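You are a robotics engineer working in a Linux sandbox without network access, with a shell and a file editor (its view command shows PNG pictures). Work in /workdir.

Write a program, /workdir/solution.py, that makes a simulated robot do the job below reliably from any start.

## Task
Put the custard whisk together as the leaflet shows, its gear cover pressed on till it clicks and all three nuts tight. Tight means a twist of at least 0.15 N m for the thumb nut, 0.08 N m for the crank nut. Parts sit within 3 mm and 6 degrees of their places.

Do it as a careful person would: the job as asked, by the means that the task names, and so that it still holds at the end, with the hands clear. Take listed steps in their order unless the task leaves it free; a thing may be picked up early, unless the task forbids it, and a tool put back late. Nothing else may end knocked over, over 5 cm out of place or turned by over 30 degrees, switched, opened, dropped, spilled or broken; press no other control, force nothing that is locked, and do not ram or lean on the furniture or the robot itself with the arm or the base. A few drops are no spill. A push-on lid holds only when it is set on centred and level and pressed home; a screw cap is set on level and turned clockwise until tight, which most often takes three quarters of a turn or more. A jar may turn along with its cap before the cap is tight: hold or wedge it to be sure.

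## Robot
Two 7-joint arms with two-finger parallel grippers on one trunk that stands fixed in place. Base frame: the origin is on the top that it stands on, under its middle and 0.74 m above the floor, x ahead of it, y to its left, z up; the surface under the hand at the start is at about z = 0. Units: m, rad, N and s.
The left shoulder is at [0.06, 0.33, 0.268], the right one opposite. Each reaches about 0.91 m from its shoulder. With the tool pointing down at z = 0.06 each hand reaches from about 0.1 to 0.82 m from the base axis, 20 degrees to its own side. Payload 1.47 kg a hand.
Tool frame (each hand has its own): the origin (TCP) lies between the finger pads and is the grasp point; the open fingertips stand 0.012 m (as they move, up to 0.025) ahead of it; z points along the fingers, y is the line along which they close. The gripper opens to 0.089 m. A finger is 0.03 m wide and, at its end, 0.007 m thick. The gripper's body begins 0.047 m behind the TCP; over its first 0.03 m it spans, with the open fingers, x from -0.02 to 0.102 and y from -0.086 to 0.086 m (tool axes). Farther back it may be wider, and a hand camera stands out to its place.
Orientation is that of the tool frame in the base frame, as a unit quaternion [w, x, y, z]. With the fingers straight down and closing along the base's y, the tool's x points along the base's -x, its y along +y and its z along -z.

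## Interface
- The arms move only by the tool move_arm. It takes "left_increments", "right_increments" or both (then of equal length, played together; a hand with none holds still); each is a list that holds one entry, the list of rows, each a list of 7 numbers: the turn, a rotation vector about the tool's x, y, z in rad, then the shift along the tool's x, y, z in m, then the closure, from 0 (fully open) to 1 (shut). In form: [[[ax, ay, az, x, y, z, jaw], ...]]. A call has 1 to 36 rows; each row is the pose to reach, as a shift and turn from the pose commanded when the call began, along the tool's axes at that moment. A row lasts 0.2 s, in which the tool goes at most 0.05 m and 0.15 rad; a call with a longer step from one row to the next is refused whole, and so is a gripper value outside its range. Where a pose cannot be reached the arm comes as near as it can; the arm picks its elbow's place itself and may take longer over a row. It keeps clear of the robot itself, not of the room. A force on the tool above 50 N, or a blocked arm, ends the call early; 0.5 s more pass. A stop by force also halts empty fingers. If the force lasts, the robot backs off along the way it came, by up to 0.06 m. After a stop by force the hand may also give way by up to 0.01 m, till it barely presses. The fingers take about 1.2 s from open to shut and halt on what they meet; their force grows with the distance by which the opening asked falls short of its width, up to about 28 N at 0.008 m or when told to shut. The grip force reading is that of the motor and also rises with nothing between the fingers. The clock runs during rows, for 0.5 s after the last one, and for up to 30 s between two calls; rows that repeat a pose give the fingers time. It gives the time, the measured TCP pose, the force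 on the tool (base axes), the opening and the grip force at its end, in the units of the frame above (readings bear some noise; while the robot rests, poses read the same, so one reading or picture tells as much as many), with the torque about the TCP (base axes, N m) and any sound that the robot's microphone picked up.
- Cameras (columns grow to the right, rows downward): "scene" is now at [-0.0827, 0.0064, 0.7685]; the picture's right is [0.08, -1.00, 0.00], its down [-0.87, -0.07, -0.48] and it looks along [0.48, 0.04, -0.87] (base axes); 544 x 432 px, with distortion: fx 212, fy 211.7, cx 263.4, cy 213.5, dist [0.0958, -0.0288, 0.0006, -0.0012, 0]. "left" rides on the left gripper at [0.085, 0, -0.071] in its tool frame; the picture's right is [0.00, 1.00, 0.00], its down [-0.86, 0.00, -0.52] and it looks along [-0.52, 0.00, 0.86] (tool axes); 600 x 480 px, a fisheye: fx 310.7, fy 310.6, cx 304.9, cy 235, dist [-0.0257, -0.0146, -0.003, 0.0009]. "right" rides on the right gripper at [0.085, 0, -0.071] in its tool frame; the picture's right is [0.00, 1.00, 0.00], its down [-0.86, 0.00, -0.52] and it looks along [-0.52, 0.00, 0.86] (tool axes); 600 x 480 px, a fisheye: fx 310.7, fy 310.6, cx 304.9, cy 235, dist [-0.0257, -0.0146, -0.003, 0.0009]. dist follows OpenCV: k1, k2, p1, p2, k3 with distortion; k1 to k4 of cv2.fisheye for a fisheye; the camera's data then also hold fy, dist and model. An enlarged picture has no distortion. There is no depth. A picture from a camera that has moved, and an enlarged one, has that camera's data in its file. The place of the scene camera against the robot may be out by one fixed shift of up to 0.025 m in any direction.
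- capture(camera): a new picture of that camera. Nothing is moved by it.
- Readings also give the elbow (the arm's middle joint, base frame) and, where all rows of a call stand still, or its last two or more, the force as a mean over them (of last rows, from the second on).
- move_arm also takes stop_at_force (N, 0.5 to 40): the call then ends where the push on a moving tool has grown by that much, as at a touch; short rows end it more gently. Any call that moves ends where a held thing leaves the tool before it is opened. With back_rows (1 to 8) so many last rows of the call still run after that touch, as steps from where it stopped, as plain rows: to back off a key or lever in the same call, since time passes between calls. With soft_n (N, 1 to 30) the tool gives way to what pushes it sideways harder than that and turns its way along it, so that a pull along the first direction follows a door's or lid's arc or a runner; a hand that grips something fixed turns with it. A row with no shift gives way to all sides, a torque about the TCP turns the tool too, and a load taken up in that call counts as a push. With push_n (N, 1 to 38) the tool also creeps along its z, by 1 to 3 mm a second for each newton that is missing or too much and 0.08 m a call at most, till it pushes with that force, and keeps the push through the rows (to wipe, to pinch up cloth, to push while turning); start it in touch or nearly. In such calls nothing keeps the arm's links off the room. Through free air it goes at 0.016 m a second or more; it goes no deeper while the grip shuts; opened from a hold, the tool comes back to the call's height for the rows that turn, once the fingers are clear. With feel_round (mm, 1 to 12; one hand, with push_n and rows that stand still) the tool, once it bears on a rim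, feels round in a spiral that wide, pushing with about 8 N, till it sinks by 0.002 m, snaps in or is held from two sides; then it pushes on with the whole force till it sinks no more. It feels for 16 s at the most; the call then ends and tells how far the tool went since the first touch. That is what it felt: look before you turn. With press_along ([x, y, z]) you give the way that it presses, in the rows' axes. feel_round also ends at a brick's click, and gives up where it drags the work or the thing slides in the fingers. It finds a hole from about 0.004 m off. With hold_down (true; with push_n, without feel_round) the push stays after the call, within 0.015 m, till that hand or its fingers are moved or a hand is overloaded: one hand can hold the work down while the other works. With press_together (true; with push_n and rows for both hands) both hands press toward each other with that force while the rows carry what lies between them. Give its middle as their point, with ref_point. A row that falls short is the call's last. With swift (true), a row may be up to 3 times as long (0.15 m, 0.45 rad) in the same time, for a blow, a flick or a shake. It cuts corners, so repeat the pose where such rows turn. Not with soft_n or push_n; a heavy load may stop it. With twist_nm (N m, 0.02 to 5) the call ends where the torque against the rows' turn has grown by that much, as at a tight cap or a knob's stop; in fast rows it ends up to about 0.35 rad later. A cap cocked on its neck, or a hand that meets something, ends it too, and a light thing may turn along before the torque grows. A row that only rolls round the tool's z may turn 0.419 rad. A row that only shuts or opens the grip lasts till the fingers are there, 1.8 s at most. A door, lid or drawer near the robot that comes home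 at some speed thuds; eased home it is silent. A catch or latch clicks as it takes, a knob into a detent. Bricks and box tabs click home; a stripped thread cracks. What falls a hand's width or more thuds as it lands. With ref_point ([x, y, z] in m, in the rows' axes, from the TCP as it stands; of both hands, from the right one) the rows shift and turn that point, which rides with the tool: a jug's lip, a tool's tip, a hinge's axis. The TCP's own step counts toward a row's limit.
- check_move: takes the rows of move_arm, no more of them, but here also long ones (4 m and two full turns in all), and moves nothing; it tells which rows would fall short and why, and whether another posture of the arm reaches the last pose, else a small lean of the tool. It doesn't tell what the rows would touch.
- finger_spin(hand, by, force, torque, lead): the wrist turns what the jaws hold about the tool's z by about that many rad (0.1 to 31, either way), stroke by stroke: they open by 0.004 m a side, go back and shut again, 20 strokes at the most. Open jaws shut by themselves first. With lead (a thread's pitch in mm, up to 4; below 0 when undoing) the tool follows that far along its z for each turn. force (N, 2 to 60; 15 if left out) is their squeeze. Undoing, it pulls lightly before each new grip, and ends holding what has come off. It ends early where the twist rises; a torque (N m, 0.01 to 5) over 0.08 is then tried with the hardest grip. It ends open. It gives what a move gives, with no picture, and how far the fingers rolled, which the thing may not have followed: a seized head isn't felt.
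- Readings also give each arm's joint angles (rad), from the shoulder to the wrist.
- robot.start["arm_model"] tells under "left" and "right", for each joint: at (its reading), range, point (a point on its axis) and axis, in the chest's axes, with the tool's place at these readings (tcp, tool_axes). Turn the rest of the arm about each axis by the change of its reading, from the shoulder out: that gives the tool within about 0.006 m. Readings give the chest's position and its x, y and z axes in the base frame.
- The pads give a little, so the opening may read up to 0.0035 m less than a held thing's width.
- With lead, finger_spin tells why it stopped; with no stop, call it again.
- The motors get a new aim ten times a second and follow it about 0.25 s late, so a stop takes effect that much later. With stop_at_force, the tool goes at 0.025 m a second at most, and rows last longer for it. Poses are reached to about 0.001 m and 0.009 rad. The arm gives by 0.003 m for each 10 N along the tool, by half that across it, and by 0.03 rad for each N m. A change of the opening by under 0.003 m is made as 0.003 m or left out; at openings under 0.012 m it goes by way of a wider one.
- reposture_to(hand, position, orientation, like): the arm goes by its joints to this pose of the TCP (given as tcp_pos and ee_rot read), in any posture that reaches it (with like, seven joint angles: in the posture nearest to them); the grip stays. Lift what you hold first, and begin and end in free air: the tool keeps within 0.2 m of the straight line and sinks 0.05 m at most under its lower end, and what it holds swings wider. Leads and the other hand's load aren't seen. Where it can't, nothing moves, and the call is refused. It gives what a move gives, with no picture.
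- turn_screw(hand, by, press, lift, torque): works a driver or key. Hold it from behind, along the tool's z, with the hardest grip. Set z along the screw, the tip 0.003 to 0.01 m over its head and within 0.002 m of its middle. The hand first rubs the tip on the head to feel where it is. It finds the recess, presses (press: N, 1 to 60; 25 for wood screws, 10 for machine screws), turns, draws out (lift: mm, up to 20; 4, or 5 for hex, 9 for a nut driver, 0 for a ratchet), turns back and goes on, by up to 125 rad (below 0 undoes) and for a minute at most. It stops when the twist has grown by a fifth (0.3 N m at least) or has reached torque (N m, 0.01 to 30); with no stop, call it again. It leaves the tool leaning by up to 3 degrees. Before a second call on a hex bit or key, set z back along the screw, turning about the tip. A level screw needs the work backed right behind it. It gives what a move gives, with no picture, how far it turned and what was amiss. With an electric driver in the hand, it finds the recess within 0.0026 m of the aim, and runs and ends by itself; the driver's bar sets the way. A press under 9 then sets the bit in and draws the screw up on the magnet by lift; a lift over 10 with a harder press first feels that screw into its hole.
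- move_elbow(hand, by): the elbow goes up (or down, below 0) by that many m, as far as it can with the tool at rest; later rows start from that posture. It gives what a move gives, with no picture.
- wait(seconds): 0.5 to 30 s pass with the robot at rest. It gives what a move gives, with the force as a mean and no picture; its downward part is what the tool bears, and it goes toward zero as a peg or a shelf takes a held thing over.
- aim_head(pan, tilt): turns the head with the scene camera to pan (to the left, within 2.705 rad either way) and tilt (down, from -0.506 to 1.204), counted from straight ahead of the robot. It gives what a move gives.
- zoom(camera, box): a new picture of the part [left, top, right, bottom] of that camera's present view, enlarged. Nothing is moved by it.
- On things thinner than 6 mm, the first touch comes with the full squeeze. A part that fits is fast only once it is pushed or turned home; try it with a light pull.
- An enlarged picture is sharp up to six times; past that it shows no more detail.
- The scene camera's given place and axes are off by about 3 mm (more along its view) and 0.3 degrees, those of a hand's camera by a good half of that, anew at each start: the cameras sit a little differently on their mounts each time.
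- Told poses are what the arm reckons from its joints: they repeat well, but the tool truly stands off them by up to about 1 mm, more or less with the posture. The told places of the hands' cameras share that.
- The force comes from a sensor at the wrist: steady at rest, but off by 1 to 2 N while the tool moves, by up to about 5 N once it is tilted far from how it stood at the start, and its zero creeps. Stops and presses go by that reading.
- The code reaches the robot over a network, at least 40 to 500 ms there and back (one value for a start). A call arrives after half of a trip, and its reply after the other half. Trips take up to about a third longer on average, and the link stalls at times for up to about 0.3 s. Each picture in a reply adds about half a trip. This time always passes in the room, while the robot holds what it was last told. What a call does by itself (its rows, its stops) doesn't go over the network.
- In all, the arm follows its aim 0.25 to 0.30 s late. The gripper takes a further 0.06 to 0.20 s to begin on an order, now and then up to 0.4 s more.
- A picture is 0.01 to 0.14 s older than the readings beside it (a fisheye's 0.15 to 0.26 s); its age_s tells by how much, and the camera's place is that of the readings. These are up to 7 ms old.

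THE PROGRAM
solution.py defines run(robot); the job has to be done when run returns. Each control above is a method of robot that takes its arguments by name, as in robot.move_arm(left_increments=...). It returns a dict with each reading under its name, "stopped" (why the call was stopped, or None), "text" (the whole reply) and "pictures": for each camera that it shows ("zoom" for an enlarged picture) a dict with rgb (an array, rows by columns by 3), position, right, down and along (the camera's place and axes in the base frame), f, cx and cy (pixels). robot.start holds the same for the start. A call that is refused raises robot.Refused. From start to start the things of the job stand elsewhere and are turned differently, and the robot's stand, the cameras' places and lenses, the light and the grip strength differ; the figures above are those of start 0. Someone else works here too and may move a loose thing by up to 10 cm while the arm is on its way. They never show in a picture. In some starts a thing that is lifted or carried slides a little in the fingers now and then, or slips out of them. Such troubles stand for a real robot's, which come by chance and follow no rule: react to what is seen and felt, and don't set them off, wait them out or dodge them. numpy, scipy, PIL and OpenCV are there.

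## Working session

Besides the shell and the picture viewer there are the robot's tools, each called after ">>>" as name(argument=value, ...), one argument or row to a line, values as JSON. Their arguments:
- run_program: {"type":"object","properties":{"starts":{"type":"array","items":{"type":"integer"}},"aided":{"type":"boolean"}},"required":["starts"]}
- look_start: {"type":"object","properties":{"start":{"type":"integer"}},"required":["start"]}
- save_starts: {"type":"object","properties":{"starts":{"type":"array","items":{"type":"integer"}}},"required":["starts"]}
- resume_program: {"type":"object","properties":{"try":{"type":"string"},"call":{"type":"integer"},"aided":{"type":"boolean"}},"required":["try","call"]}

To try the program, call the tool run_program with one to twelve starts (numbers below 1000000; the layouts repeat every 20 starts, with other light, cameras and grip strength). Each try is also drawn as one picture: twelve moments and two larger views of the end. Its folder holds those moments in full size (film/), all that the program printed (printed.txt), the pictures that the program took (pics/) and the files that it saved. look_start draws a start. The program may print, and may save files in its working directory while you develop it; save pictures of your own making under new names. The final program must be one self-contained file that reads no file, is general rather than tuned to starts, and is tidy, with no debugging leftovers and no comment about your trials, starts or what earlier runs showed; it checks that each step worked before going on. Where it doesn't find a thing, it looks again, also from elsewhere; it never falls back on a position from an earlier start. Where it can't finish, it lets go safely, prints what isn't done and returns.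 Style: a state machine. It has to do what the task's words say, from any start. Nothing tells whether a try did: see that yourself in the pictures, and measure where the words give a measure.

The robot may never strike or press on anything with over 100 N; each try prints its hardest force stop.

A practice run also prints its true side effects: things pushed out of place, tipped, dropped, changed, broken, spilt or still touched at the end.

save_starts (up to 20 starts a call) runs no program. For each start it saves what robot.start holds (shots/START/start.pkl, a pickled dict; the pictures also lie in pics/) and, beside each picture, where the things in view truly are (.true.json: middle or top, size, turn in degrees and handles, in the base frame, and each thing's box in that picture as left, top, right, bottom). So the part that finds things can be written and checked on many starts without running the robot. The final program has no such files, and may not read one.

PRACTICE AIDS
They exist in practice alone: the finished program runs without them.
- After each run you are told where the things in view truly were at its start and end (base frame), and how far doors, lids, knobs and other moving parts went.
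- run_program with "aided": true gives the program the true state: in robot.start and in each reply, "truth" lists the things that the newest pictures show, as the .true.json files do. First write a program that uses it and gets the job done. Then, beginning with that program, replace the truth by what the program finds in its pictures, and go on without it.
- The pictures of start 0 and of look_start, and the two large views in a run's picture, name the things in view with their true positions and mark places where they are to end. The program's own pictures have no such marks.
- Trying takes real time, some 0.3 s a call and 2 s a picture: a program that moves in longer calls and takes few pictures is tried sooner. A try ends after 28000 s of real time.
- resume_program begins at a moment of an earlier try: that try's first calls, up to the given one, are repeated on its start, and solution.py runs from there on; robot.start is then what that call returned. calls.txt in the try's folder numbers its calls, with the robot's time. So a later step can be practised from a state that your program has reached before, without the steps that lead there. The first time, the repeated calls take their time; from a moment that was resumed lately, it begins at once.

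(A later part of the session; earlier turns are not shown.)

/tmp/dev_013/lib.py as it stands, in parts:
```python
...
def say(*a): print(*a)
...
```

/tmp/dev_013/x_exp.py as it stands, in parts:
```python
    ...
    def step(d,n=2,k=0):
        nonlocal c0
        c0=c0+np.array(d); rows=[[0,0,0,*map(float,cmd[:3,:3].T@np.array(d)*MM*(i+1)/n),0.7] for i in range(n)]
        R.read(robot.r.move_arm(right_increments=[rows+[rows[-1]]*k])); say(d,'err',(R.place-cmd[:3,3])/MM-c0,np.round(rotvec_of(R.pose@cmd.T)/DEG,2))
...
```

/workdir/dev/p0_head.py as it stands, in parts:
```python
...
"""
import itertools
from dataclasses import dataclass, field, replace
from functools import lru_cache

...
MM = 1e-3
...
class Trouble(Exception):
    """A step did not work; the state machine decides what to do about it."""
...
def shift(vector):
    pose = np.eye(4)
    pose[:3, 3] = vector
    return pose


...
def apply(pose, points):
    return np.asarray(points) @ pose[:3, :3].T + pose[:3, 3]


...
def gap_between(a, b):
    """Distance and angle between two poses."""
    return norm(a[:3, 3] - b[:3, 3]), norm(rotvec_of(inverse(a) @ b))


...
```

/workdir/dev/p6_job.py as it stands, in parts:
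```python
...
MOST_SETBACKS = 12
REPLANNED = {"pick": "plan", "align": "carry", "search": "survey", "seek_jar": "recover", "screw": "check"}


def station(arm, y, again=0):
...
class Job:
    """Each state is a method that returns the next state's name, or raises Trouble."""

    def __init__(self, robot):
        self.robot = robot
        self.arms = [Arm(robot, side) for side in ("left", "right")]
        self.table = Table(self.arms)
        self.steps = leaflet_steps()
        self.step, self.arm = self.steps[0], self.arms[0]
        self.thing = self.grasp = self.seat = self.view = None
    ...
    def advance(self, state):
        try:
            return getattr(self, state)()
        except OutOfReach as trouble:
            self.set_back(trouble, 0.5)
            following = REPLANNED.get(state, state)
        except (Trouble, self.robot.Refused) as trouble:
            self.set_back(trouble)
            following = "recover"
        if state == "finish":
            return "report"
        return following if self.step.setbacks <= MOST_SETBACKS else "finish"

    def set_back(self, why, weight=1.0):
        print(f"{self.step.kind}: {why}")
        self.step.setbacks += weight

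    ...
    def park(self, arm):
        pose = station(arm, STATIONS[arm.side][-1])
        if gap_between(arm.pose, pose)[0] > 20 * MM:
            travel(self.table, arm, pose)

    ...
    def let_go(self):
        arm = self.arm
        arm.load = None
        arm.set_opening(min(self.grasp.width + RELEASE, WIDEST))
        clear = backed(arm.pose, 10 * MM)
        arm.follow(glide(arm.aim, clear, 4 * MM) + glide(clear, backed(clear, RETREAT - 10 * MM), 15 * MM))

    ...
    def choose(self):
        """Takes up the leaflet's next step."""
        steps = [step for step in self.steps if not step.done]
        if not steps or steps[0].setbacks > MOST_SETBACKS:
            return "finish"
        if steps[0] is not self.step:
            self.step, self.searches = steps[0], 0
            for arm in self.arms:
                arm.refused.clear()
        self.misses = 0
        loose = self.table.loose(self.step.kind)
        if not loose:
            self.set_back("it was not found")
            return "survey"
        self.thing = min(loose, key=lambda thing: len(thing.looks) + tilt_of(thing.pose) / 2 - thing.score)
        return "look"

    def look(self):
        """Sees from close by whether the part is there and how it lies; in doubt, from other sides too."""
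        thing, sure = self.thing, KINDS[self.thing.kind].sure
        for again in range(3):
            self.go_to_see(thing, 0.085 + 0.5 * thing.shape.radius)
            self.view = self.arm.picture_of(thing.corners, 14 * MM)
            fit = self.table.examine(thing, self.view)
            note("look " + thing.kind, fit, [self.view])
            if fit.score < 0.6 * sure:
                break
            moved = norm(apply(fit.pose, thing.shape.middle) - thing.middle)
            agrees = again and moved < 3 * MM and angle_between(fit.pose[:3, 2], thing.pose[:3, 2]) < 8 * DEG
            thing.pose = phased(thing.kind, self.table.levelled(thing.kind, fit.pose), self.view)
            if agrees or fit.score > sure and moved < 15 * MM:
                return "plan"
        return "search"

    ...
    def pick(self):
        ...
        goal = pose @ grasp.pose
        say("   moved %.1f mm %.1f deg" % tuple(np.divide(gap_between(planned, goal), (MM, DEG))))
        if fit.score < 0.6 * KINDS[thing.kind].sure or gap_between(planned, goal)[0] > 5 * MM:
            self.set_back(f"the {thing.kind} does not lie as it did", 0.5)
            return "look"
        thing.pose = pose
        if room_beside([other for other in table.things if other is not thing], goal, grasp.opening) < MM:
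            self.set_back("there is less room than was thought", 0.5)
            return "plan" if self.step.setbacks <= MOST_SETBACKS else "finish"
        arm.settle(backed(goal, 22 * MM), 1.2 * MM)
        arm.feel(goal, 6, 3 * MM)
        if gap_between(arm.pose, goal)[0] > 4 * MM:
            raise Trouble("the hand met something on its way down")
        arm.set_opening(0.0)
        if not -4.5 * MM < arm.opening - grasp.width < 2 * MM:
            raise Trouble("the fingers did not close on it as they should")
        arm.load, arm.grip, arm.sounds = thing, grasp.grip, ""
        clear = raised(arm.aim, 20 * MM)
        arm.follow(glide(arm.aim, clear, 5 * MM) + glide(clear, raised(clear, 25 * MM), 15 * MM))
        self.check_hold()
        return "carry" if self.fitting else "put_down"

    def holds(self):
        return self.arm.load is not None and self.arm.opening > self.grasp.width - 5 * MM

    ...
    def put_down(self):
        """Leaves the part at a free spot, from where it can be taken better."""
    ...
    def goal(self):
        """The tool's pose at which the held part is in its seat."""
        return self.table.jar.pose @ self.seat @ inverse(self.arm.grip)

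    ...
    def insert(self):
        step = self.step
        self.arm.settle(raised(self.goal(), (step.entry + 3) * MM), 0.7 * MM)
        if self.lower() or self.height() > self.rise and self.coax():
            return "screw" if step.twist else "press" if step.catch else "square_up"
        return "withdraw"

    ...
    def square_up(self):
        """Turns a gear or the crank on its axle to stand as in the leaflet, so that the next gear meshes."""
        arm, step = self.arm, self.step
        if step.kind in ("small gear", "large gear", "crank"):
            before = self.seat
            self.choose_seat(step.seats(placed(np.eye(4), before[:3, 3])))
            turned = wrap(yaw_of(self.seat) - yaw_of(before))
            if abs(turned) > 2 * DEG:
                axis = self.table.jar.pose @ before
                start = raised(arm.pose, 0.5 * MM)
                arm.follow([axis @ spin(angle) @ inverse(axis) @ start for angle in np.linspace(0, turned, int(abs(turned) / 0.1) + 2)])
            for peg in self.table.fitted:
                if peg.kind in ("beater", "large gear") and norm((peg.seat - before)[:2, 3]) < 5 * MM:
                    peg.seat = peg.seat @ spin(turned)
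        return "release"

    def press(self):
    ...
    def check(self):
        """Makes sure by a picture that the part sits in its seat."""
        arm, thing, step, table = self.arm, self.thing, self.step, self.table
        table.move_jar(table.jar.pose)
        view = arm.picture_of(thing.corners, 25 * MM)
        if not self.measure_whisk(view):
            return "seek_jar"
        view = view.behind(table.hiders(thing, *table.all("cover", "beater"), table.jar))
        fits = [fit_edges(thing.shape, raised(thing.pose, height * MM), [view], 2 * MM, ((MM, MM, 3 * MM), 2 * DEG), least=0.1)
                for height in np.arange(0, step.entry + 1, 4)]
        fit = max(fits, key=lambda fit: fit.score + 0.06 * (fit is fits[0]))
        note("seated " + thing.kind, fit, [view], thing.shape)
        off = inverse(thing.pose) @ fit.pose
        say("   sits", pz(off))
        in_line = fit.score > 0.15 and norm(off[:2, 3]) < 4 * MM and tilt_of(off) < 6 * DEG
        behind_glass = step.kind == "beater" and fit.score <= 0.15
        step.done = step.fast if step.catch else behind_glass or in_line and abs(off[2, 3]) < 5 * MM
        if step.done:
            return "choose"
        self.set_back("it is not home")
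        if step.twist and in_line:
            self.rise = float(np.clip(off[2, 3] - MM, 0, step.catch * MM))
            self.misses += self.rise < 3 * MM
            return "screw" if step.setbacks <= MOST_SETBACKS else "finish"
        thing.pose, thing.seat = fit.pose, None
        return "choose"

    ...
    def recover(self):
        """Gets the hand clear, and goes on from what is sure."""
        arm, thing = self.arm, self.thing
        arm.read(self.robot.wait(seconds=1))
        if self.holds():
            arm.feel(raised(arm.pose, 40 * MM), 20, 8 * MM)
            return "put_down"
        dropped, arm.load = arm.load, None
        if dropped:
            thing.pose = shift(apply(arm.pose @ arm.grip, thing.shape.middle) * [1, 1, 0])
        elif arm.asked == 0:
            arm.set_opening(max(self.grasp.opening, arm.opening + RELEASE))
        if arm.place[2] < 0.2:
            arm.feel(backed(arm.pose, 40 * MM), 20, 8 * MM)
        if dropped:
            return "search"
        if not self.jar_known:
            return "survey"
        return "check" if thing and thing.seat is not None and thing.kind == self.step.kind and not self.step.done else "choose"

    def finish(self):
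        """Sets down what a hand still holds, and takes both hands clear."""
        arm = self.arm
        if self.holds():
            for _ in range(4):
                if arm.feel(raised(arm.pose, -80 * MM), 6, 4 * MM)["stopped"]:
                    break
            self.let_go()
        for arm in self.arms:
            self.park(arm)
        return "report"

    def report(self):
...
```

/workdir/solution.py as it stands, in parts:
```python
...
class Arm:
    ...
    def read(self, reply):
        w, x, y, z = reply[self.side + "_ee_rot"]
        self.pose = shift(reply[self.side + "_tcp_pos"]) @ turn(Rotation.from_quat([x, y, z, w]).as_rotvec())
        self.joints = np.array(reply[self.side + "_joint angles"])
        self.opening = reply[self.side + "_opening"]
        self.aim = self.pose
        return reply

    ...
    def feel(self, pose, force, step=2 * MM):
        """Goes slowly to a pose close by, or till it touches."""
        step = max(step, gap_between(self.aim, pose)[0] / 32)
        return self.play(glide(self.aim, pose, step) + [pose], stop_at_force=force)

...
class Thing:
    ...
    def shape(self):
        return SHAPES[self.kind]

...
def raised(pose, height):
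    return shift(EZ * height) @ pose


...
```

```bash
cd /workdir && python3 - <<'F'
p='dev/p6_job.py'; s=open(p).read()
def rep(a,b,n=1):
    global s
    assert s.count(a)==n,(a,s.count(a)); s=s.replace(a,b)
rep('''        try:
            return getattr(self, state)()
        except OutOfReach as trouble:
            self.set_back(trouble, 0.5)
            following = REPLANNED.get(state, state)
        except (Trouble, self.robot.Refused) as trouble:
            self.set_back(trouble)
            following = "recover"
        if state == "finish":
            return "report"
        return following if self.step.setbacks <= MOST_SETBACKS else "finish"
''','''        try:
            following = getattr(self, state)()
        except OutOfReach as trouble:
            self.set_back(trouble, 0.5)
            following = REPLANNED.get(state, state)
        except Exception as trouble:
            if not isinstance(trouble, Trouble): import traceback; say("CRASH", traceback.format_exc()[-1500:])
            self.set_back(trouble)
            following = "recover"
        if state in CLOSING:
            return CLOSING[state]
        return following if self.step.done or self.step.setbacks <= MOST_SETBACKS else "give_up"
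''')
rep('''"screw": "check"}
''','''"screw": "check"}
CLOSING = {"give_up": "finish", "finish": "report", "report": None}
''')
rep('''        if not steps or steps[0].setbacks > MOST_SETBACKS:
''','''        if not steps:
''')
rep('''            return "plan" if self.step.setbacks <= MOST_SETBACKS else "finish"
''','''            return "plan"
''')
rep('''            return "screw" if step.setbacks <= MOST_SETBACKS else "finish"
''','''            return "screw"
''')
rep('''        dropped, arm.load = arm.load, None
        if dropped:
            thing.pose = shift(apply(arm.pose @ arm.grip, thing.shape.middle) * [1, 1, 0])
        elif arm.asked == 0:
''','''        dropped, arm.load = arm.load, None
        if dropped and self.seat is not None and gap_between(arm.pose, self.goal())[0] < self.step.hover + 5 * MM:
            self.rise = self.step.catch * MM
            return "release"
        if dropped:
            thing.pose = shift(apply(arm.pose @ arm.grip, thing.shape.middle) * [1, 1, 0])
        elif arm.asked == 0:
''')
rep('''        arm.load, arm.grip, arm.sounds = thing, grasp.grip, ""
''','''        arm.load, arm.grip, arm.sounds, self.seat = thing, grasp.grip, "", None
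''')
rep('''            self.rise = self.step.catch * MM
            return "release"
''','''            return "release"
''')
rep('''    def finish(self):
        """Sets down what a hand still holds, and takes both hands clear."""
        arm = self.arm
        if self.holds():
            for _ in range(4):
                if arm.feel(raised(arm.pose, -80 * MM), 6, 4 * MM)["stopped"]:
                    break
            self.let_go()
        for arm in self.arms:
            self.park(arm)
        return "report"
''','''    def give_up(self):
        """Leaves what a hand still holds at a free spot or, failing that, on whatever is under it."""
        arm = self.arm
        with suppress(Trouble):
            if self.holds():
                arm.feel(raised(arm.pose, 40 * MM), 20, 8 * MM)
                self.put_down()
        if self.holds():
            for _ in range(4):
                if arm.feel(raised(arm.pose, -80 * MM), 6, 4 * MM)["stopped"]:
                    break
        if arm.asked == 0:
            self.let_go()

    def finish(self):
        """Takes both hands clear."""
        for arm in self.arms:
            self.park(arm)
''')
rep('''    """Each state is a method that returns the next state's name, or raises Trouble."""''','''    """Each state is a method that returns the next state's name, or raises Trouble; the closing ones run in order."""''')
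open(p,'w').write(s)
p='dev/p0_head.py'; s=open(p).read()
rep('import itertools\n','import itertools\nfrom contextlib import suppress\n')
open(p,'w').write(s)
F
tools/dev.sh $'SPIN=1\nSTOP=lambda job,state: job.step.setbacks>6'; cat tools/tplan.py; cat dev/lib.py; python3 -m pyflakes solution.py 2>&1 | head
```

```text
2234 solution.py
exec(open('/workdir/dev/lib.py').read())

for run in sys.argv[1:]:
    job=surveyed(run); tb=job.table
    print(run)
    for step in job.steps:
        job.step=step; L=tb.loose(step.kind)
        if not L: continue
        job.thing=L[0]; t=time.time(); print(' ',step.kind,pz(job.thing.pose),end=' ')
        try: job.plan()
        except Trouble as e: print(e)
        print('     %.1fs'%(time.time()-t)) if time.time()-t>5 else 0
        job.thing=L[0]; job.thing.seat=step.seats()[0]; tb.move_jar(tb.jar.pose)
import pickle,sys,inspect,time,json,glob,os
for _f in sorted(glob.glob('/workdir/dev/p[0-9]*.py')): exec(compile(open(_f).read(),_f,'exec'))
def pz(P): return '%s t%.1f y%.1f'%(np.round(P[:3,3]*1000,1),tilt_of(P)/DEG,yaw_of(P)/DEG)
def load(run,n):
    d=pickle.load(open(f'/workdir/runs/{run}/views/{n:03d}.pkl','rb'))
    v=View(cv2.imdecode(d['png'],1),d['camera'],d['focal'],d['centre'],[(hand_shape(round(d['opening']*1000)),d['tool'])]); v.tool=d['tool']; v.side=d['side']; v.tag=d['tag']; v.opening=d['opening']; v.number=n; v.box=d.get('box',[0,0]); v.truth=d.get('truth')
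    return v
def truth(s):
    T={}
    for c in ('scene','left','right'):
        for t in json.load(open(f'/workdir/shots/{s%20}/pics/000_{c}.true.json'))['things']: T[(t['name'],tuple(t['centre']))]=t
    return [t for t in T.values() if t['centre'][2]<0.5]
np.set_printoptions(precision=2,suppress=True,linewidth=170)
def mkview(p,fix=np.eye(4)):
    C=np.eye(4); C[:3,:3]=Rotation.from_matrix(np.c_[p['right'],p['down'],p['along']]).as_matrix(); C[:3,3]=p['position']
    return View(p['rgb'],C@fix,p['f'],[p['cx'],p['cy']])
def draw(shape,pose,view,slip=(0,0),sc=1.0,crop=True,col=(0,255,0),im=None):
    idx,w,_=visible_edges(shape,pose,view,900); px,d=view.project(apply(pose,shape.points[idx]))
    if im is None: im=(255*(view.rgb[:,:,::-1]/255.)**0.7).astype(np.uint8).copy()
    if len(idx)==0: return im
    px=px+np.array(slip)*view.focal/d.mean()
    if crop:
        c=(px.min(0)+px.max(0))/2; r=(px.max(0)-px.min(0)).max()*0.56; N=int(400*sc); k=N/2/r
        im=cv2.warpAffine(im,np.array([[k,0,N/2-k*c[0]],[0,k,N/2-k*c[1]]]),(N,N),flags=cv2.INTER_CUBIC); px=(px-c)*k+N/2
    for p in px: cv2.circle(im,(int(p[0]*16),int(p[1]*16)),8,col,-1,cv2.LINE_AA,4)
    return im
def grid(ims,cols):
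    H=max(i.shape[0] for i in ims); W=max(i.shape[1] for i in ims)
    M=np.zeros(((len(ims)+cols-1)//cols*H,cols*W,3),np.uint8)
    for k,i in enumerate(ims): M[k//cols*H:k//cols*H+i.shape[0],k%cols*W:k%cols*W+i.shape[1]]=i
    return M
def fitdims(fn,pose,views,free=None,init={},reach=(1.5,1,0.7,0.5,0.3,0.25),play=0.4,sig=1.5,fixpose=None,spacing=0.8):
    D={k:float(v.default) for k,v in inspect.signature(fn).parameters.items()}; D.update(init); D0=dict(D)
    free=list(D) if free is None else free
    slips=np.zeros((len(views),2)); n=6+2*len(views)+len(free)
    for rc in reach:
      for rep in range(2):
        S=Shape(*fn(**D),spacing=spacing); dP=[]
        for k in free:
            S2=Shape(*fn(**{**D,k:D[k]+0.01}),spacing=50); de=(S2.ends-S.ends)[S.edge]/0.01
            dP.append(de[:,0]*(1-S.share)+de[:,1]*S.share)
        pivot=apply(pose,S.middle); Js=[];os_=[];ws=[]
        for k,v in enumerate(views):
            idx,w,_=visible_edges(S,pose,v,1200); P=apply(pose,S.points[idx]); px,nr,d=edge_normals(v,P,S.tangents[idx]@pose[:3,:3].T); sc=v.focal/d
            win=max(rc*MM*sc.mean(),2.2); o,c=match_edges(v,px+slips[k]*sc.mean(),nr,win)
            push=np.c_[nr,-(nr*(px-v.centre)/v.focal).sum(1)]@v.camera[:3,:3].T
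            J=np.zeros((len(idx),n)); J[:,:6]=np.c_[push,np.cross(P-pivot,push)]; J[:,6+2*k:8+2*k]=nr
            for j,dp in enumerate(dP): J[:,6+2*len(views)+j]=((dp[idx]@pose[:3,:3].T)*push).sum(1)
            Js.append(J); os_.append(o/sc); ws.append(np.c_[w*c,np.full(len(w),0.35*win/sc.mean())])
        J=np.vstack(Js); o=np.concatenate(os_); w=np.vstack(ws)
        pr=np.r_[[1/0.01**2]*3,[1/0.2**2]*3,[1/(play*MM)**2]*(2*len(views)),[1/sig**2]*len(free)]
        state=np.r_[np.zeros(6),slips.ravel(),[D[k]-D0[k] for k in free]]; st=np.zeros(n)
        for _ in range(4):
            W=200*w[:,0]/(w[:,1]**2+(o-J@st)**2); st=np.linalg.solve(np.diag(pr)+J.T@(J*W[:,None]),J.T@(o*W)-pr*state)
        pose=shift(pivot+st[:3])@turn(st[3:6])@shift(-pivot)@pose; slips+=st[6:6+2*len(views)].reshape(-1,2)
        for j,k in enumerate(free): D[k]+=st[6+2*len(views)+j]
    return D,pose,slips,Shape(*fn(**D),spacing=spacing)
def survey_views(run):
    V=[load(run,n) for n in range(len(glob.glob(f'/workdir/runs/{run}/views/*.pkl')))]
    S=[v for v in V if v.tag=='survey' and v.box[1]<100][:12]
    out=[stitched(*S[i:i+2]) for i in range(0,len(S),2)]
    for o,s in zip(out,S[::2]): o.side=s.side; o.tool=s.tool
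    for side in ('left','right'):
        w=table_colour([o for o in out if o.side==side])
        for o in out:
            if o.side==side: o.white=w
    return out
def bgr(v): return (255*(v.rgb[:,:,::-1]/255.)**0.8).astype(np.uint8).copy()
def say(*a): print(*a)
TAG=['']; NCALL=[0]; NPIC=[0]
_s=open('/workdir/dev/x_run.py').read(); exec(_s[_s.index('CLS=lambda'):_s.index('def run(robot)')])
def ck(run,call):
    f=max(f for f in glob.glob(f'/workdir/runs/{run}/ck/*.pkl') if int(f[-8:-4])<=call)
    job,state=restore(f,None); job.use=lambda arm: setattr(job,'arm',arm); return job
def topdown(tb,extra=(),sc=0.8):
    im=np.full((int(800*sc),int(1400*sc),3),255,np.uint8)
    to=lambda P:np.c_[(0.72-P[:,1])*1000*sc,(0.74-P[:,0])*1000*sc].astype(np.int32)
    for t in tb.things:
        if t.kind=='wall': continue
        for l in t.shape.lumps: cv2.polylines(im,[cv2.convexHull(to(apply(t.pose,l)))],True,(120,120,120) if t.kind in('board','leaflet','arm base','mast') else (0,0,0),1)
        cv2.putText(im,t.kind,tuple(to(t.middle[None])[0]),0,0.35,(0,0,200),1)
    for pose,op in extra:
        for l in hand_shape(round(op*1000)).lumps: cv2.polylines(im,[cv2.convexHull(to(apply(pose,l)))],True,(200,0,0),1)
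    return im
class FR:
    def __init__(s,st): s.start=st
def surveyed(run):
    f=f'/tmp/surv_{run}.pkl'; s=int(run.split('start')[1]); job=Job(FR(pickle.load(open(f'/workdir/shots/{s%20}/start.pkl','rb'))))
    if os.path.exists(f): job.table.things=[Thing(*t) for t in pickle.load(open(f,'rb'))]
    else:
        V=survey_views(run); job.table.find_fixtures(V)
        for k in KINDS: job.table.find(k,V)
        pickle.dump([(t.kind,t.pose,t.score) for t in job.table.things],open(f,'wb'))
    job.use=lambda arm: setattr(job,'arm',arm); return job
python3.13: No module named pyflakes
```

```bash
cd /workdir && cat dev/p1b_parts.py; cat tools/lg.py; ls runs
```

```text
# ---------------------------------------------------------------------------------------------
# The gripper
# ---------------------------------------------------------------------------------------------

WIDEST = 88.8 * MM


def tip_reach(opening):
    """How far the fingertips stand ahead of the TCP; they swing forward on their links as they shut."""
    return np.sqrt((55 * MM) ** 2 - (opening / 2 - 9 * MM) ** 2) - 30.7 * MM


@lru_cache(None)
def hand_boxes(opening):
    """The hand at an opening (mm) as boxes in the tool's frame: x0, x1, y0, y1, z0, z1 in mm."""
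    y, z = opening / 2, tip_reach(opening * MM) / MM
    finger = [(-15, 15, y, y + 8.5, z - 14, z), (-15, 15, y, y + 13, z - 38, z - 14),
              (-17, 17, y + 2, y + 24, z - 51, z - 38), (-20, 20, y + 4, y + 36, z - 75, z - 51)]
    other = [(x0, x1, -y1, -y0, z0, z1) for x0, x1, y0, y1, z0, z1 in finger]
    body = [(-21, 21, -62, 62, -77, -47), (-40, 40, -66, 66, -150, -77), (40, 104, -46, 46, -150, -52),
            (-46, 46, -46, 46, -260, -150)]
    return np.array(finger + other + body, float)


@lru_cache(None)
def hand_points(opening):
    low, high = hand_boxes(opening)[:, None, ::2], hand_boxes(opening)[:, None, 1::2]
    return (low + (high - low) * np.array(list(itertools.product((0, 0.5, 1), repeat=3)))).reshape(-1, 3) * MM


@lru_cache(None)
def hand_shape(opening):
    return Shape([block(*(box + [-1, 1, -1, 1, -1, 1])) for box in hand_boxes(opening)[:10]], spacing=100)


def finger_outline():
    """The open fingers' outline as the hand's camera sees it."""
    lines = [((-13.56, 44.4, -22), (-13.56, 44.49, 9)), ((-12, 44.4, 9.57), (12, 44.4, 9.71)),
             ((15, 52.47, -3), (15, 52.43, 9)), ((15, 47.5, 10.37), (15, 50.5, 10.37)),
             ((15, 53.42, -23), (15, 53.37, -8))]
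    rims = [(np.array(line) * [1, side, 1], unit(EX - EZ)) for line in lines for side in (1, -1)]
    return Shape([], rims, [block(-1, 1, -1, 1, 20, 22)], spacing=0.3)


# ---------------------------------------------------------------------------------------------
# The whisk's parts and what else stands on the table (mm; z up from each thing's underside)
# ---------------------------------------------------------------------------------------------

def teeth(root, count, phase):
    def section(z, share, tip):
        side = np.array([[root - 1, 1.63 * share, z], [root + 2.6, 1.63 * share, z], [tip, 0.63 * share, z]])
        return np.vstack([side * [1, -1, 1], side[::-1]])

    tooth = [section(0, 0.37, root + 4.55), section(2, 1, root + 5.05),
             section(10, 1, root + 5.05), section(12, 0.37, root + 4.55)]
    return [[apply(spin(phase + k * 2 * np.pi / count), loop) for loop in tooth] for k in range(count)]


def nut_shape(radius, boss, height):
    profile = [(boss, 0), (boss, 5.2), (radius, 5.9), (radius, height - 0.7), (radius - 0.8, height)]
    return Shape([lathe(profile)], [(circle(3.3, height), EZ), (circle(3.3, 0), -EZ)])


def beater_shape():
    loop = [(3, 24), (13, 25.3), (19.5, 32.3), (19.5, 50), (13, 60), (3, 64)]
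    wires = [wire(*[heading(angle) * radius + EZ * z for radius, z in ends], 1.25)
             for angle in np.radians([45, 135, 225, 315]) for ends in zip(loop, loop[1:])]
    return Shape([lathe([(3, 0), (3.95, 1.2), (3.95, 85.5)], 24), SQUARE_TIP, *wires])


def bridge_shape():
    holes = [(circle(radius, z, at=(side * x, 0)), EZ)
             for radius, x, z in ((3.2, STUD_X, 10), (4.17, SOCKET_X, 14)) for side in (1, -1)]
    return Shape([block(-105, 105, -29, 29, 0, 10), block(-55.3, 55.3, -26, 26, 10, 14),
                  lathe([(4, 14), (4, 48.3)], 24), lathe([(3, 48.3), (3, 60.8), (2, 62.3)], 24)], holes)


def jar_shape():
    lofts, rims = [], [(circle(68.7, LUG_TOP, 72), EZ)]
    for side in (1, -1):
        lofts += [block(*sorted((side * 68, side * 101.8)), -13.75, 13.75, 66.5, LUG_TOP),
                  lathe([(3, LUG_TOP), (3, 103.5), (2, 105)], 24, (side * STUD_X, 0)),
                  lathe([(9.9, SOCKET_FLOOR), (9.9, SOCKET_TOP)], at=(side * SOCKET_X, 0))]
        rims.append((circle(7.4, SOCKET_TOP, at=(side * SOCKET_X, 0)), EZ))
    ring = [[apply(spin(k * np.pi / 10), loop) for loop in block(65, 68.4, -10.8, 10.8, 65, LUG_TOP - 0.5)]
            for k in range(20)]
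    return Shape(lofts, rims, ring, walls=[circle(68.5, z, 72) for z in (2, 18, 34, 50)])


def leaflet_shape():
    """A sheet that leans back on a prop; its origin is the middle of its lower edge."""
    def on_sheet(*points):
        return np.array([[up * np.cos(62 * DEG), across, up * np.sin(62 * DEG)] for across, up in points])

    lines = [on_sheet((-202, up), (202, up)) for up in (8, 98, 188)]
    lines += [on_sheet((across, low), (across, high)) for across, low, high in
              ((-202, 8, 278), (-101, 98, 278), (-50.5, 8, 98), (0, 98, 278), (101, 8, 278), (202, 8, 278))]
    body = [rectangle(1, 193, -210, 210, 0), rectangle(142, 146, -210, 210, 265)]
    return Shape([body], [(line, np.array([-0.883, 0, 0.469])) for line in lines], spacing=3)


STUD_X, SOCKET_X, LUG_TOP, SOCKET_TOP, SOCKET_FLOOR = 88, 37.5, 81.5, 28.5, 10.5
SQUARE_TIP = [circle(3.93, 85.5, 4), circle(3.93, 98, 4), circle(1.63, 102, 4)]
HEX_HEAD = [hexagon(14, 23), hexagon(14, 33.5), hexagon(11.8, 35)]
SHAPES = {
    "jar": jar_shape(),
    "beater": beater_shape(),
    "bridge": bridge_shape(),
    "thumb nut": nut_shape(12.3, 7.75, 18),
    "crank nut": nut_shape(11.3, 7.95, 16),
    "small gear": Shape([lathe([(12, 0), (12, 12)]), *teeth(12, 12, 15 * DEG)], [(circle(4.3, 12, 4), EZ)]),
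    "large gear": Shape([lathe([(19.5, 0), (19.5, 12)]), lathe([(10, 12), (10, 23)]), HEX_HEAD, *teeth(19.5, 18, 0)]),
    "cover": Shape([block(-59.1, 59.1, -29, 29, 0, 25)], [(circle(10.55, 25), EZ)]),
    "crank": Shape([[hexagon(24.2, 0), hexagon(24.2, 12)], block(10, 62, -6.3, 6.3, 0, 8),
                    lathe([(5.8, 8), (10.4, 16), (10.4, 36), (7, 40)], at=(54, 0))],
                   [(hexagon(14.6, 12), EZ), (hexagon(14.6, 0), -EZ)]),
    "board": Shape([block(-120, 120, -135, 135, 0, 10)], spacing=3),
    "leaflet": leaflet_shape(),
    "wall": Shape([block(0, 50, -900, 900, 0, 600)], spacing=1000),
    "arm base": Shape([lathe([(65, 0), (65, 12)], 16), lathe([(52, 12), (52, 200)], 16),
                       lathe([(62, 200), (62, 300)], 16)], spacing=8),
    "mast": Shape([lathe([(50, 0), (50, 70)], 16), block(-110, 55, -45, 55, 70, 150),
                   lathe([(30, 150), (30, 300)], 12, (-50, 0))], spacing=8),
    "block": Shape([block(-20, 20, -65, 65, 0, 18)], [(circle(4.3, 18, at=(0, y)), EZ) for y in (45, -45)]),
}


def rests(azimuths, *bases, period=360):
    """Orientations: each base one, turned round the vertical in so many steps."""
    return [spin(k * period * DEG / azimuths) @ base for base in bases for k in range(azimuths)]


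def leaning(tilts, rolls=(0,), step=20):
    """Orientations of a round part whose axis leans by these angles, to any side."""
    return [pose for tilt in tilts for pose in rests(max(1, round(360 * np.sin(tilt * DEG) / step)),
                                                     *[turn(EY * tilt * DEG) @ spin(roll * DEG) for roll in rolls])]


@dataclass
class Kind:
    """What there is to know of a loose part to find it.

    spread: the size of its patch of colour. slack: how far its middle may be from that patch's.
    rests: the ways in which it may lie. sure: the least score of a true fit, seen from close by."""
    count: int
    tint: str
    spread: float
    slack: float
    rests: list
    sure: float = 0.33


NUT_RESTS = leaning((0, 20, 40, 62, 90, 115, 140, 160, 180))
ON_EDGE = turn(EX * np.pi / 2)
KINDS = {
    "bridge": Kind(1, "red", 40 * MM, 60 * MM, rests(72, np.eye(4), period=180), 0.5),
    "large gear": Kind(1, "yellow", 12 * MM, 10 * MM, leaning((0, 14, 28, 45, 120), (0, 6.7, 13.3), 16)),
    "cover": Kind(1, "blue", 22 * MM, 30 * MM, rests(45, np.eye(4), period=180), 0.4),
    "crank": Kind(1, "dark", 7 * MM, 40 * MM, rests(45, np.eye(4), ON_EDGE, ON_EDGE.T, turn(EY * 153 * DEG))),
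    "crank nut": Kind(1, "yellow", 7 * MM, 9 * MM, NUT_RESTS),
    "thumb nut": Kind(2, "dark", 7 * MM, 9 * MM, NUT_RESTS),
    "beater": Kind(2, "busy", 12 * MM, 25 * MM, leaning((0,), (0, 22, 45, 67)) + leaning((70, 92, 114), (0, 45), 6)),
    "small gear": Kind(2, "busy", 9 * MM, 12 * MM, leaning((0, 15, 30, 45, 90), (0, 7.5, 15, 22.5), 16)),
}
KEYS = {
    "beater": Shape([SQUARE_TIP], spacing=0.2),
    "small gear": Shape([], [(circle(4.3, 12, 4), EZ)], [lathe([(12, 0), (12, 12)])], spacing=0.2),
    "large gear": Shape([HEX_HEAD], hidden=[lathe([(4, 35), (4, 44)])], spacing=0.3),
}


# lg.py run [from-pattern [n]]: compact log
import sys,re
L=open(f'/workdir/runs/{sys.argv[1]}/log.txt').read().split('\n')
L=[l for l in L if ' zoom ' not in l]
def c(l):
    l=re.sub(r"'press_along': \[[^]]*\]",'',l); l=re.sub(r"; the commanded pose[^\"']*(row's line, as far along as the tool got)?",'',l)
    l=l.replace('the force on the tool changed by as much as was asked','force').replace("'stop_at_force'","saf"); l=re.sub(r' dt[0-9.]+','',l); l=re.sub(r' +',' ',l); l=re.sub(r'^\[ *\d+\] ','',l)
    return l[:260]
if len(sys.argv)>2:
    a,b=map(int,sys.argv[2].split('-')); n=0
    for l in L:
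        m=re.search(r'#(\d+) |call (\d+)',l)
        if m: n=int(m.group(1) or m.group(2))
        if a<=n<=b: print(c(l))
else:
    n=0
    for l in L:
        m=re.search(r'#(\d+) |call (\d+)',l)
        if m: n=int(m.group(1) or m.group(2))
        if re.search(r'!!!|TWIST|fitting False|feel_round|Traceback|Error|finger_spin.*stopped',l): print(n,c(l)[:230])
001_start0
003_start0
004_start0
005_start0
006_start0
006_start1
006_start13
007_start0
007_start1
007_start12
007_start13
007_start17
007_start19
007_start4
007_start5
007_start6
007_start9
008_start10
008_start18
008_start3
009_start10
010_start10
010_start14
010_start18
010_start3
011_start10
012_start10
013_start20
013_start21
013_start24
013_start28
013_start29
013_start33
013_start37
013_start39
014_start3
```

```bash
cd /workdir && (timeout 280 python3 tools/tplan.py 013_start37 013_start28 013_start33 013_start20 > /tmp/a.txt 2>&1 &) ; timeout 280 python3 tools/tplan.py 013_start39 013_start21 013_start24 013_start29 > /tmp/b.txt 2>&1; sleep 20; cat /tmp/a.txt /tmp/b.txt | cut -c1-170
```

```text
(no output)
```

```bash
cd /workdir && ls /tmp/surv_* ; ps aux | grep tplan | head; uptime
```

```text
/tmp/surv_007_start0.pkl
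/tmp/surv_007_start13.pkl
/tmp/surv_007_start17.pkl
/tmp/surv_007_start19.pkl
/tmp/surv_007_start9.pkl
/tmp/surv_008_start3.pkl
/tmp/surv_010_start14.pkl
/tmp/surv_013_start21.pkl
/tmp/surv_013_start24.pkl
/tmp/surv_013_start28.pkl
/tmp/surv_013_start33.pkl
/tmp/surv_013_start37.pkl
/tmp/surv_013_start39.pkl
agent     5028  0.0  0.0   4320  2636 ?        S    22:39   0:00 grep tplan
 22:39:24 up  4:39,  0 users,  load average: 0.96, 1.29, 0.97
```

```bash
cd /workdir && export OMP_NUM_THREADS=1 OPENBLAS_NUM_THREADS=1; (timeout 400 python3 -u tools/tplan.py 013_start37 013_start28 013_start33 > /tmp/a.txt 2>&1 &) ; timeout 400 python3 -u tools/tplan.py 013_start39 013_start21 013_start24 > /tmp/b.txt 2>&1; sleep 5; cat /tmp/a.txt /tmp/b.txt | cut -c1-170
```

```text
013_start37
  beater [340.5 308.6  29. ] t92.4 y-141.0 plan right fitting True cost 0.16 open 26 pitch 70 [271.8 252.7  40.4] t157.6 y-140.9
     9.5s
  beater [485.9 305.5   1.7] t1.1 y9.4 plan left fitting True cost 0.48 open 26 pitch -0 [484.2 305.5  98.8] t178.9 y149.5
  bridge [448.7 370.1   6.5] t4.6 y1.1 plan left fitting True cost 0.40 open 76 pitch -0 [450.4 370.   28.5] t175.4 y176.1
  thumb nut [270.6 483.4   0. ] t3.4 y121.8 plan left fitting True cost 0.40 open 43 pitch -0 [271.4 485.   28.7] t176.6 y-130.4
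  thumb nut [162.6 -32.1   0.3] t5.7 y-61.6 plan left fitting True cost 0.41 open 43 pitch -0 [160.2 -33.6  28.8] t174.3 y-28.7
  small gear [ 282.2 -200.2   10.8] t7.6 y22.7 plan right fitting True cost 1.14 open 51 pitch -0 [ 285.5 -201.9   38.3] t172.4 y161.7
  small gear [ 272.3 -145.4   12.7] t13.4 y74.6 plan right fitting True cost 1.14 open 51 pitch -0 [ 275.7 -139.7   40.7] t166.6 y-135.9
  large gear [ 278.3 -395.5   -1.6] t5.7 y3.4 plan right fitting True cost 0.38 open 32 pitch -0 [ 281.6 -398.9   45.9] t174.3 y146.0
  cover [ 432.3 -256.2   10. ] t8.6 y148.3 plan right fitting True cost 0.26 open 76 pitch -0 [ 436.4 -256.6   37.3] t171.4 y-160.2
  crank [ 157.1 -204.2   10.6] t89.9 y81.2 plan left fitting False cost 0.13 open 39 pitch -90 [ 139.  -146.6   29.8] t179.8 y130.0
     9.7s
  crank nut [287.5 -95.6   8.9] t7.3 y6.4 plan left fitting True cost 0.58 open 41 pitch -0 [290.2 -93.   38.4] t172.7 y44.4
013_start28
  beater [467.7 299.5  27.5] t91.7 y-171.8 plan left fitting True cost 0.22 open 26 pitch 70 [380.4 286.   40.1] t158.3 y-160.0
     7.5s
  beater [440.6 357.4  26.5] t91.4 y-172.1 plan left fitting False cost 1.13 open 26 pitch 90 [358.4 346.1  43.5] t178.6 y-172.2
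     11.7s
  bridge [509.1 439.7   7.3] t4.2 y168.6 plan left fitting True cost 0.63 open 76 pitch -0 [510.7 439.7  30.2] t175.8 y-172.5
  thumb nut [521.8 344.1  -0.9] t1.9 y1.5 plan left fitting True cost 0.48 open 43 pitch -0 [521.1 343.4  27.8] t178.1 y136.3
  thumb nut [214.7 257.   -1.1] t3.8 y-2.6 plan right fitting True cost 0.51 open 43 pitch -0 [212.9 256.3  28.6] t176.2 y-130.6
  small gear [ 337.3 -162.4   10.9] t7.2 y-98.0 plan right fitting True cost 0.92 open 51 pitch -0 [ 337.2 -165.8   38.4] t172.8 y-86.4
  small gear [ 432.6 -307.1   11.1] t1.9 y8.1 plan right fitting True cost 0.38 open 51 pitch -0 [ 432.9 -306.3   36.8] t178.1 y-51.8
  large gear [ 300.3 -278.9   11.6] t1.5 y-142.6 plan right fitting True cost 0.38 open 32 pitch -0 [ 299.2 -278.5   59.3] t178.5 y170.0
  cover [ 510.5 -211.4    5.2] t11.0 y92.3 plan right fitting True cost 0.26 open 76 pitch -0 [ 515.7 -211.1   32.3] t169.0 y-85.7
  crank [ 405.5 -147.3   12. ] t0.8 y79.1 plan right fitting True cost 0.38 open 42 pitch -0 [ 405.1 -147.2   38.2] t179.2 y68.8
  crank nut [234.3 -66.8  -1.9] t16.4 y-4.2 the crank nut cannot be taken as it lies
     18.8s
013_start33
  beater [384.5 185.4  22.5] t93.3 y127.3 plan left fitting False cost 0.23 open 26 pitch 90 [390.8 268.6  37.8] t176.7 y85.6
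     9.2s
  beater [216.9 338.9  10.8] t0.3 y0.3 plan left fitting True cost 0.13 open 26 pitch 20 [221.6 339.2 105.9] t160.0 y179.0
     5.6s
  bridge [321.2 404.5   6.7] t1.1 y95.0 the bridge cannot be taken as it lies
  thumb nut [326.1 211.   12.4] t4.3 y-175.1 plan left fitting True cost 0.40 open 43 pitch -0 [325.3 208.9  41. ] t175.7 y-109.7
  thumb nut [126.6 211.   -0. ] t5.0 y-59.7 plan right fitting True cost 0.73 open 43 pitch -0 [124.6 209.5  28.5] t175.0 y-112.4
     9.9s
  small gear [ 283.2 -240.7   11.7] t5.1 y83.8 plan right fitting True cost 0.63 open 51 pitch -0 [ 285.5 -240.    38.4] t174.9 y-169.9
  small gear [180.6  79.4   2.4] t2.0 y16.7 plan right fitting True cost 0.41 open 51 pitch -0 [179.8  79.8  28.2] t178.0 y-8.8
  large gear [ 394.4 -334.8    4.9] t17.7 y-33.1 plan right fitting True cost 0.38 open 32 pitch -0 [ 408.1 -339.7   50.4] t162.3 y173.7
  cover [ 113.1 -108.     8.3] t5.3 y150.4 plan left fitting True cost 0.26 open 76 pitch -0 [ 110.5 -107.8   35.8] t174.7 y-159.5
  crank [ 150.4 -376.9   13.1] t87.9 y-18.4 plan right fitting False cost 0.63 open 39 pitch 60 [ 192.2 -428.    31.3] t152.1 y-99.2
     8.4s
  crank nut [ 307.9 -419.    -0.9] t20.5 y-120.0 plan right fitting True cost 0.63 open 41 pitch -0 [ 304.4 -421.4   30.4] t159.5 y-144.6
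013_start39
  beater [261.7 343.7  42.1] t112.4 y152.4 plan left fitting False cost 1.53 open 20 pitch -130 [259.7 344.4  54.5] t162.4 y-17.9
     13.7s
  beater [325.8 210.7  28.2] t90.4 y86.7 plan right fitting False cost 0.78 open 26 pitch -90 [326.4 218.3  47.3] t179.6 y-94.2
     14.4s
  bridge [419.3 394.2   8.8] t0.2 y2.8 plan left fitting True cost 0.63 open 76 pitch -0 [419.3 394.1  31.8] t179.8 y-21.4
  thumb nut [281.4 186.3  11.3] t1.8 y-0.6 plan left fitting True cost 0.38 open 43 pitch -0 [281.  185.5  40. ] t178.2 y-73.3
  thumb nut [264.7 424.7  10.2] t90.9 y99.3 plan left fitting False cost 0.86 open 43 pitch -70 [260.7 443.5  30.8] t159.1 y-78.1
     16.1s
  small gear [ 316.4 -292.4   12.4] t5.1 y67.0 plan right fitting True cost 0.39 open 51 pitch -0 [ 317.7 -290.5   38.1] t174.9 y-137.6
  small gear [ 267.6 -158.9   11.5] t12.9 y12.9 plan left fitting True cost 0.76 open 51 pitch -0 [ 272.  -163.3   38.5] t167.1 y137.3
  large gear [ 354.6 -369.3   10. ] t8.1 y-60.6 plan right fitting True cost 0.38 open 32 pitch -0 [ 354.2 -375.9   57.3] t171.9 y52.7
  cover [ 423.8 -209.9   10.1] t1.6 y91.3 plan right fitting True cost 0.26 open 76 pitch -0 [ 423.3 -210.4   37.6] t178.4 y-4.5
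  crank [ 444.4 -355.6   10.1] t1.9 y31.6 plan right fitting True cost 0.38 open 42 pitch -0 [ 444.1 -354.8   36.3] t178.1 y12.1
  crank nut [ 413.  -469.2    1.7] t40.0 y-1.0 plan right fitting True cost 0.76 open 41 pitch -0 [ 403.5 -457.5   30.5] t140.0 y128.9
013_start21
  beater [187.  239.4   0.8] t0.3 y74.3 plan left fitting True cost 0.14 open 26 pitch 20 [190.  236.3  96. ] t160.2 y136.4
     6.9s
  beater [236.8 520.7  30.8] t84.1 y-49.8 plan left fitting False cost 0.97 open 26 pitch 90 [240.1 440.7  58.3] t174.1 y-87.6
     16.6s
  bridge [393.  476.8   6.6] t4.9 y171.4 plan left fitting True cost 0.88 open 76 pitch -0 [402.  476.2  31. ] t175.1 y-150.2
  thumb nut [153.4 473.8   8.6] t3.0 y-0.5 plan left fitting False cost 1.20 open 43 pitch 20 [158.5 477.3  40.9] t162.5 y-144.0
     16.7s
  thumb nut [204.4 564.4  -0.3] t4.3 y2.6 plan left fitting True cost 0.41 open 43 pitch -0 [202.3 564.7  28.3] t175.7 y81.2
  small gear [ 216.5 -126.4   11.5] t4.7 y7.0 plan right fitting True cost 0.49 open 51 pitch -0 [ 217.6 -124.6   37.2] t175.3 y-102.6
  small gear [ 79.2 -69.7   1.5] t2.3 y74.8 plan right fitting False cost 1.47 open 51 pitch 10 [ 81.9 -69.8  28.2] t171.9 y-179.0
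     20.9s
  large gear [ 339.4 -306.4    9.7] t5.2 y-0.0 plan right fitting True cost 0.38 open 32 pitch -0 [ 340.6 -302.2   57.3] t174.8 y-91.2
  cover [ 326.9 -138.5    9.1] t0.3 y143.4 plan right fitting True cost 0.26 open 76 pitch -0 [ 327.  -138.4   36.6] t179.7 y-89.7
  crank [ 276.4 -366.2    0.9] t1.0 y-11.1 plan right fitting False cost 0.76 open 42 pitch 10 [ 280.3 -367.3   29. ] t169.4 y160.0
     11.5s
  crank nut [ 409.4 -250.7    0.2] t7.9 y-125.3 plan right fitting True cost 0.51 open 41 pitch -0 [ 405.7 -249.    29.6] t172.1 y139.6
013_start24
  beater [219.9 171.7   0.5] t0.3 y17.4 plan left fitting True cost 0.26 open 26 pitch 10 [221.1 169.6  96.7] t170.0 y125.1
  beater [390.3 397.9  28.5] t91.6 y-152.3 plan left fitting False cost 0.13 open 26 pitch 90 [383.2 394.2  47.3] t178.4 y-152.6
     9.3s
  bridge [223.6 496.1   8.1] t10.1 y73.9 plan left fitting False cost 0.88 open 76 pitch 10 [220.4 499.4  30.8] t167.1 y-5.8
     6.7s
  thumb nut [503.9 348.2  -3.7] t16.2 y-60.4 plan left fitting False cost 1.35 open 37 pitch 10 [502.4 350.8  29.4] t173.0 y65.6
     12.0s
  thumb nut [450.4 310.5   9.6] t1.5 y120.7 plan left fitting True cost 0.38 open 43 pitch -0 [449.7 310.3  38.3] t178.5 y150.5
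  small gear [ 342.8 -184.1   10.7] t7.2 y-95.3 plan right fitting True cost 0.63 open 51 pitch -0 [ 342.5 -187.4   37.2] t172.8 y-93.2
  small gear [ 535.6 -177.9    1. ] t2.9 y137.7 plan right fitting True cost 0.47 open 51 pitch -0 [ 536.9 -177.7   26.8] t177.1 y-177.6
  large gear [386.3 -77.9   9. ] t3.8 y12.6 plan left fitting True cost 0.38 open 32 pitch -0 [385.1 -75.   56.7] t176.2 y150.4
  cover [ 198.6 -104.9    7.9] t3.9 y97.4 plan left fitting True cost 0.26 open 76 pitch -0 [ 196.9 -104.1   35.4] t176.1 y-150.0
  crank [ 415.  -373.9    0.5] t1.5 y101.5 plan right fitting True cost 0.51 open 42 pitch -0 [ 414.4 -373.7   27.7] t178.5 y-135.3
  crank nut [196.8   5.5  -1.2] t3.6 y-122.8 plan left fitting True cost 0.38 open 41 pitch -0 [197.7   4.   27.5] t176.4 y120.9
```

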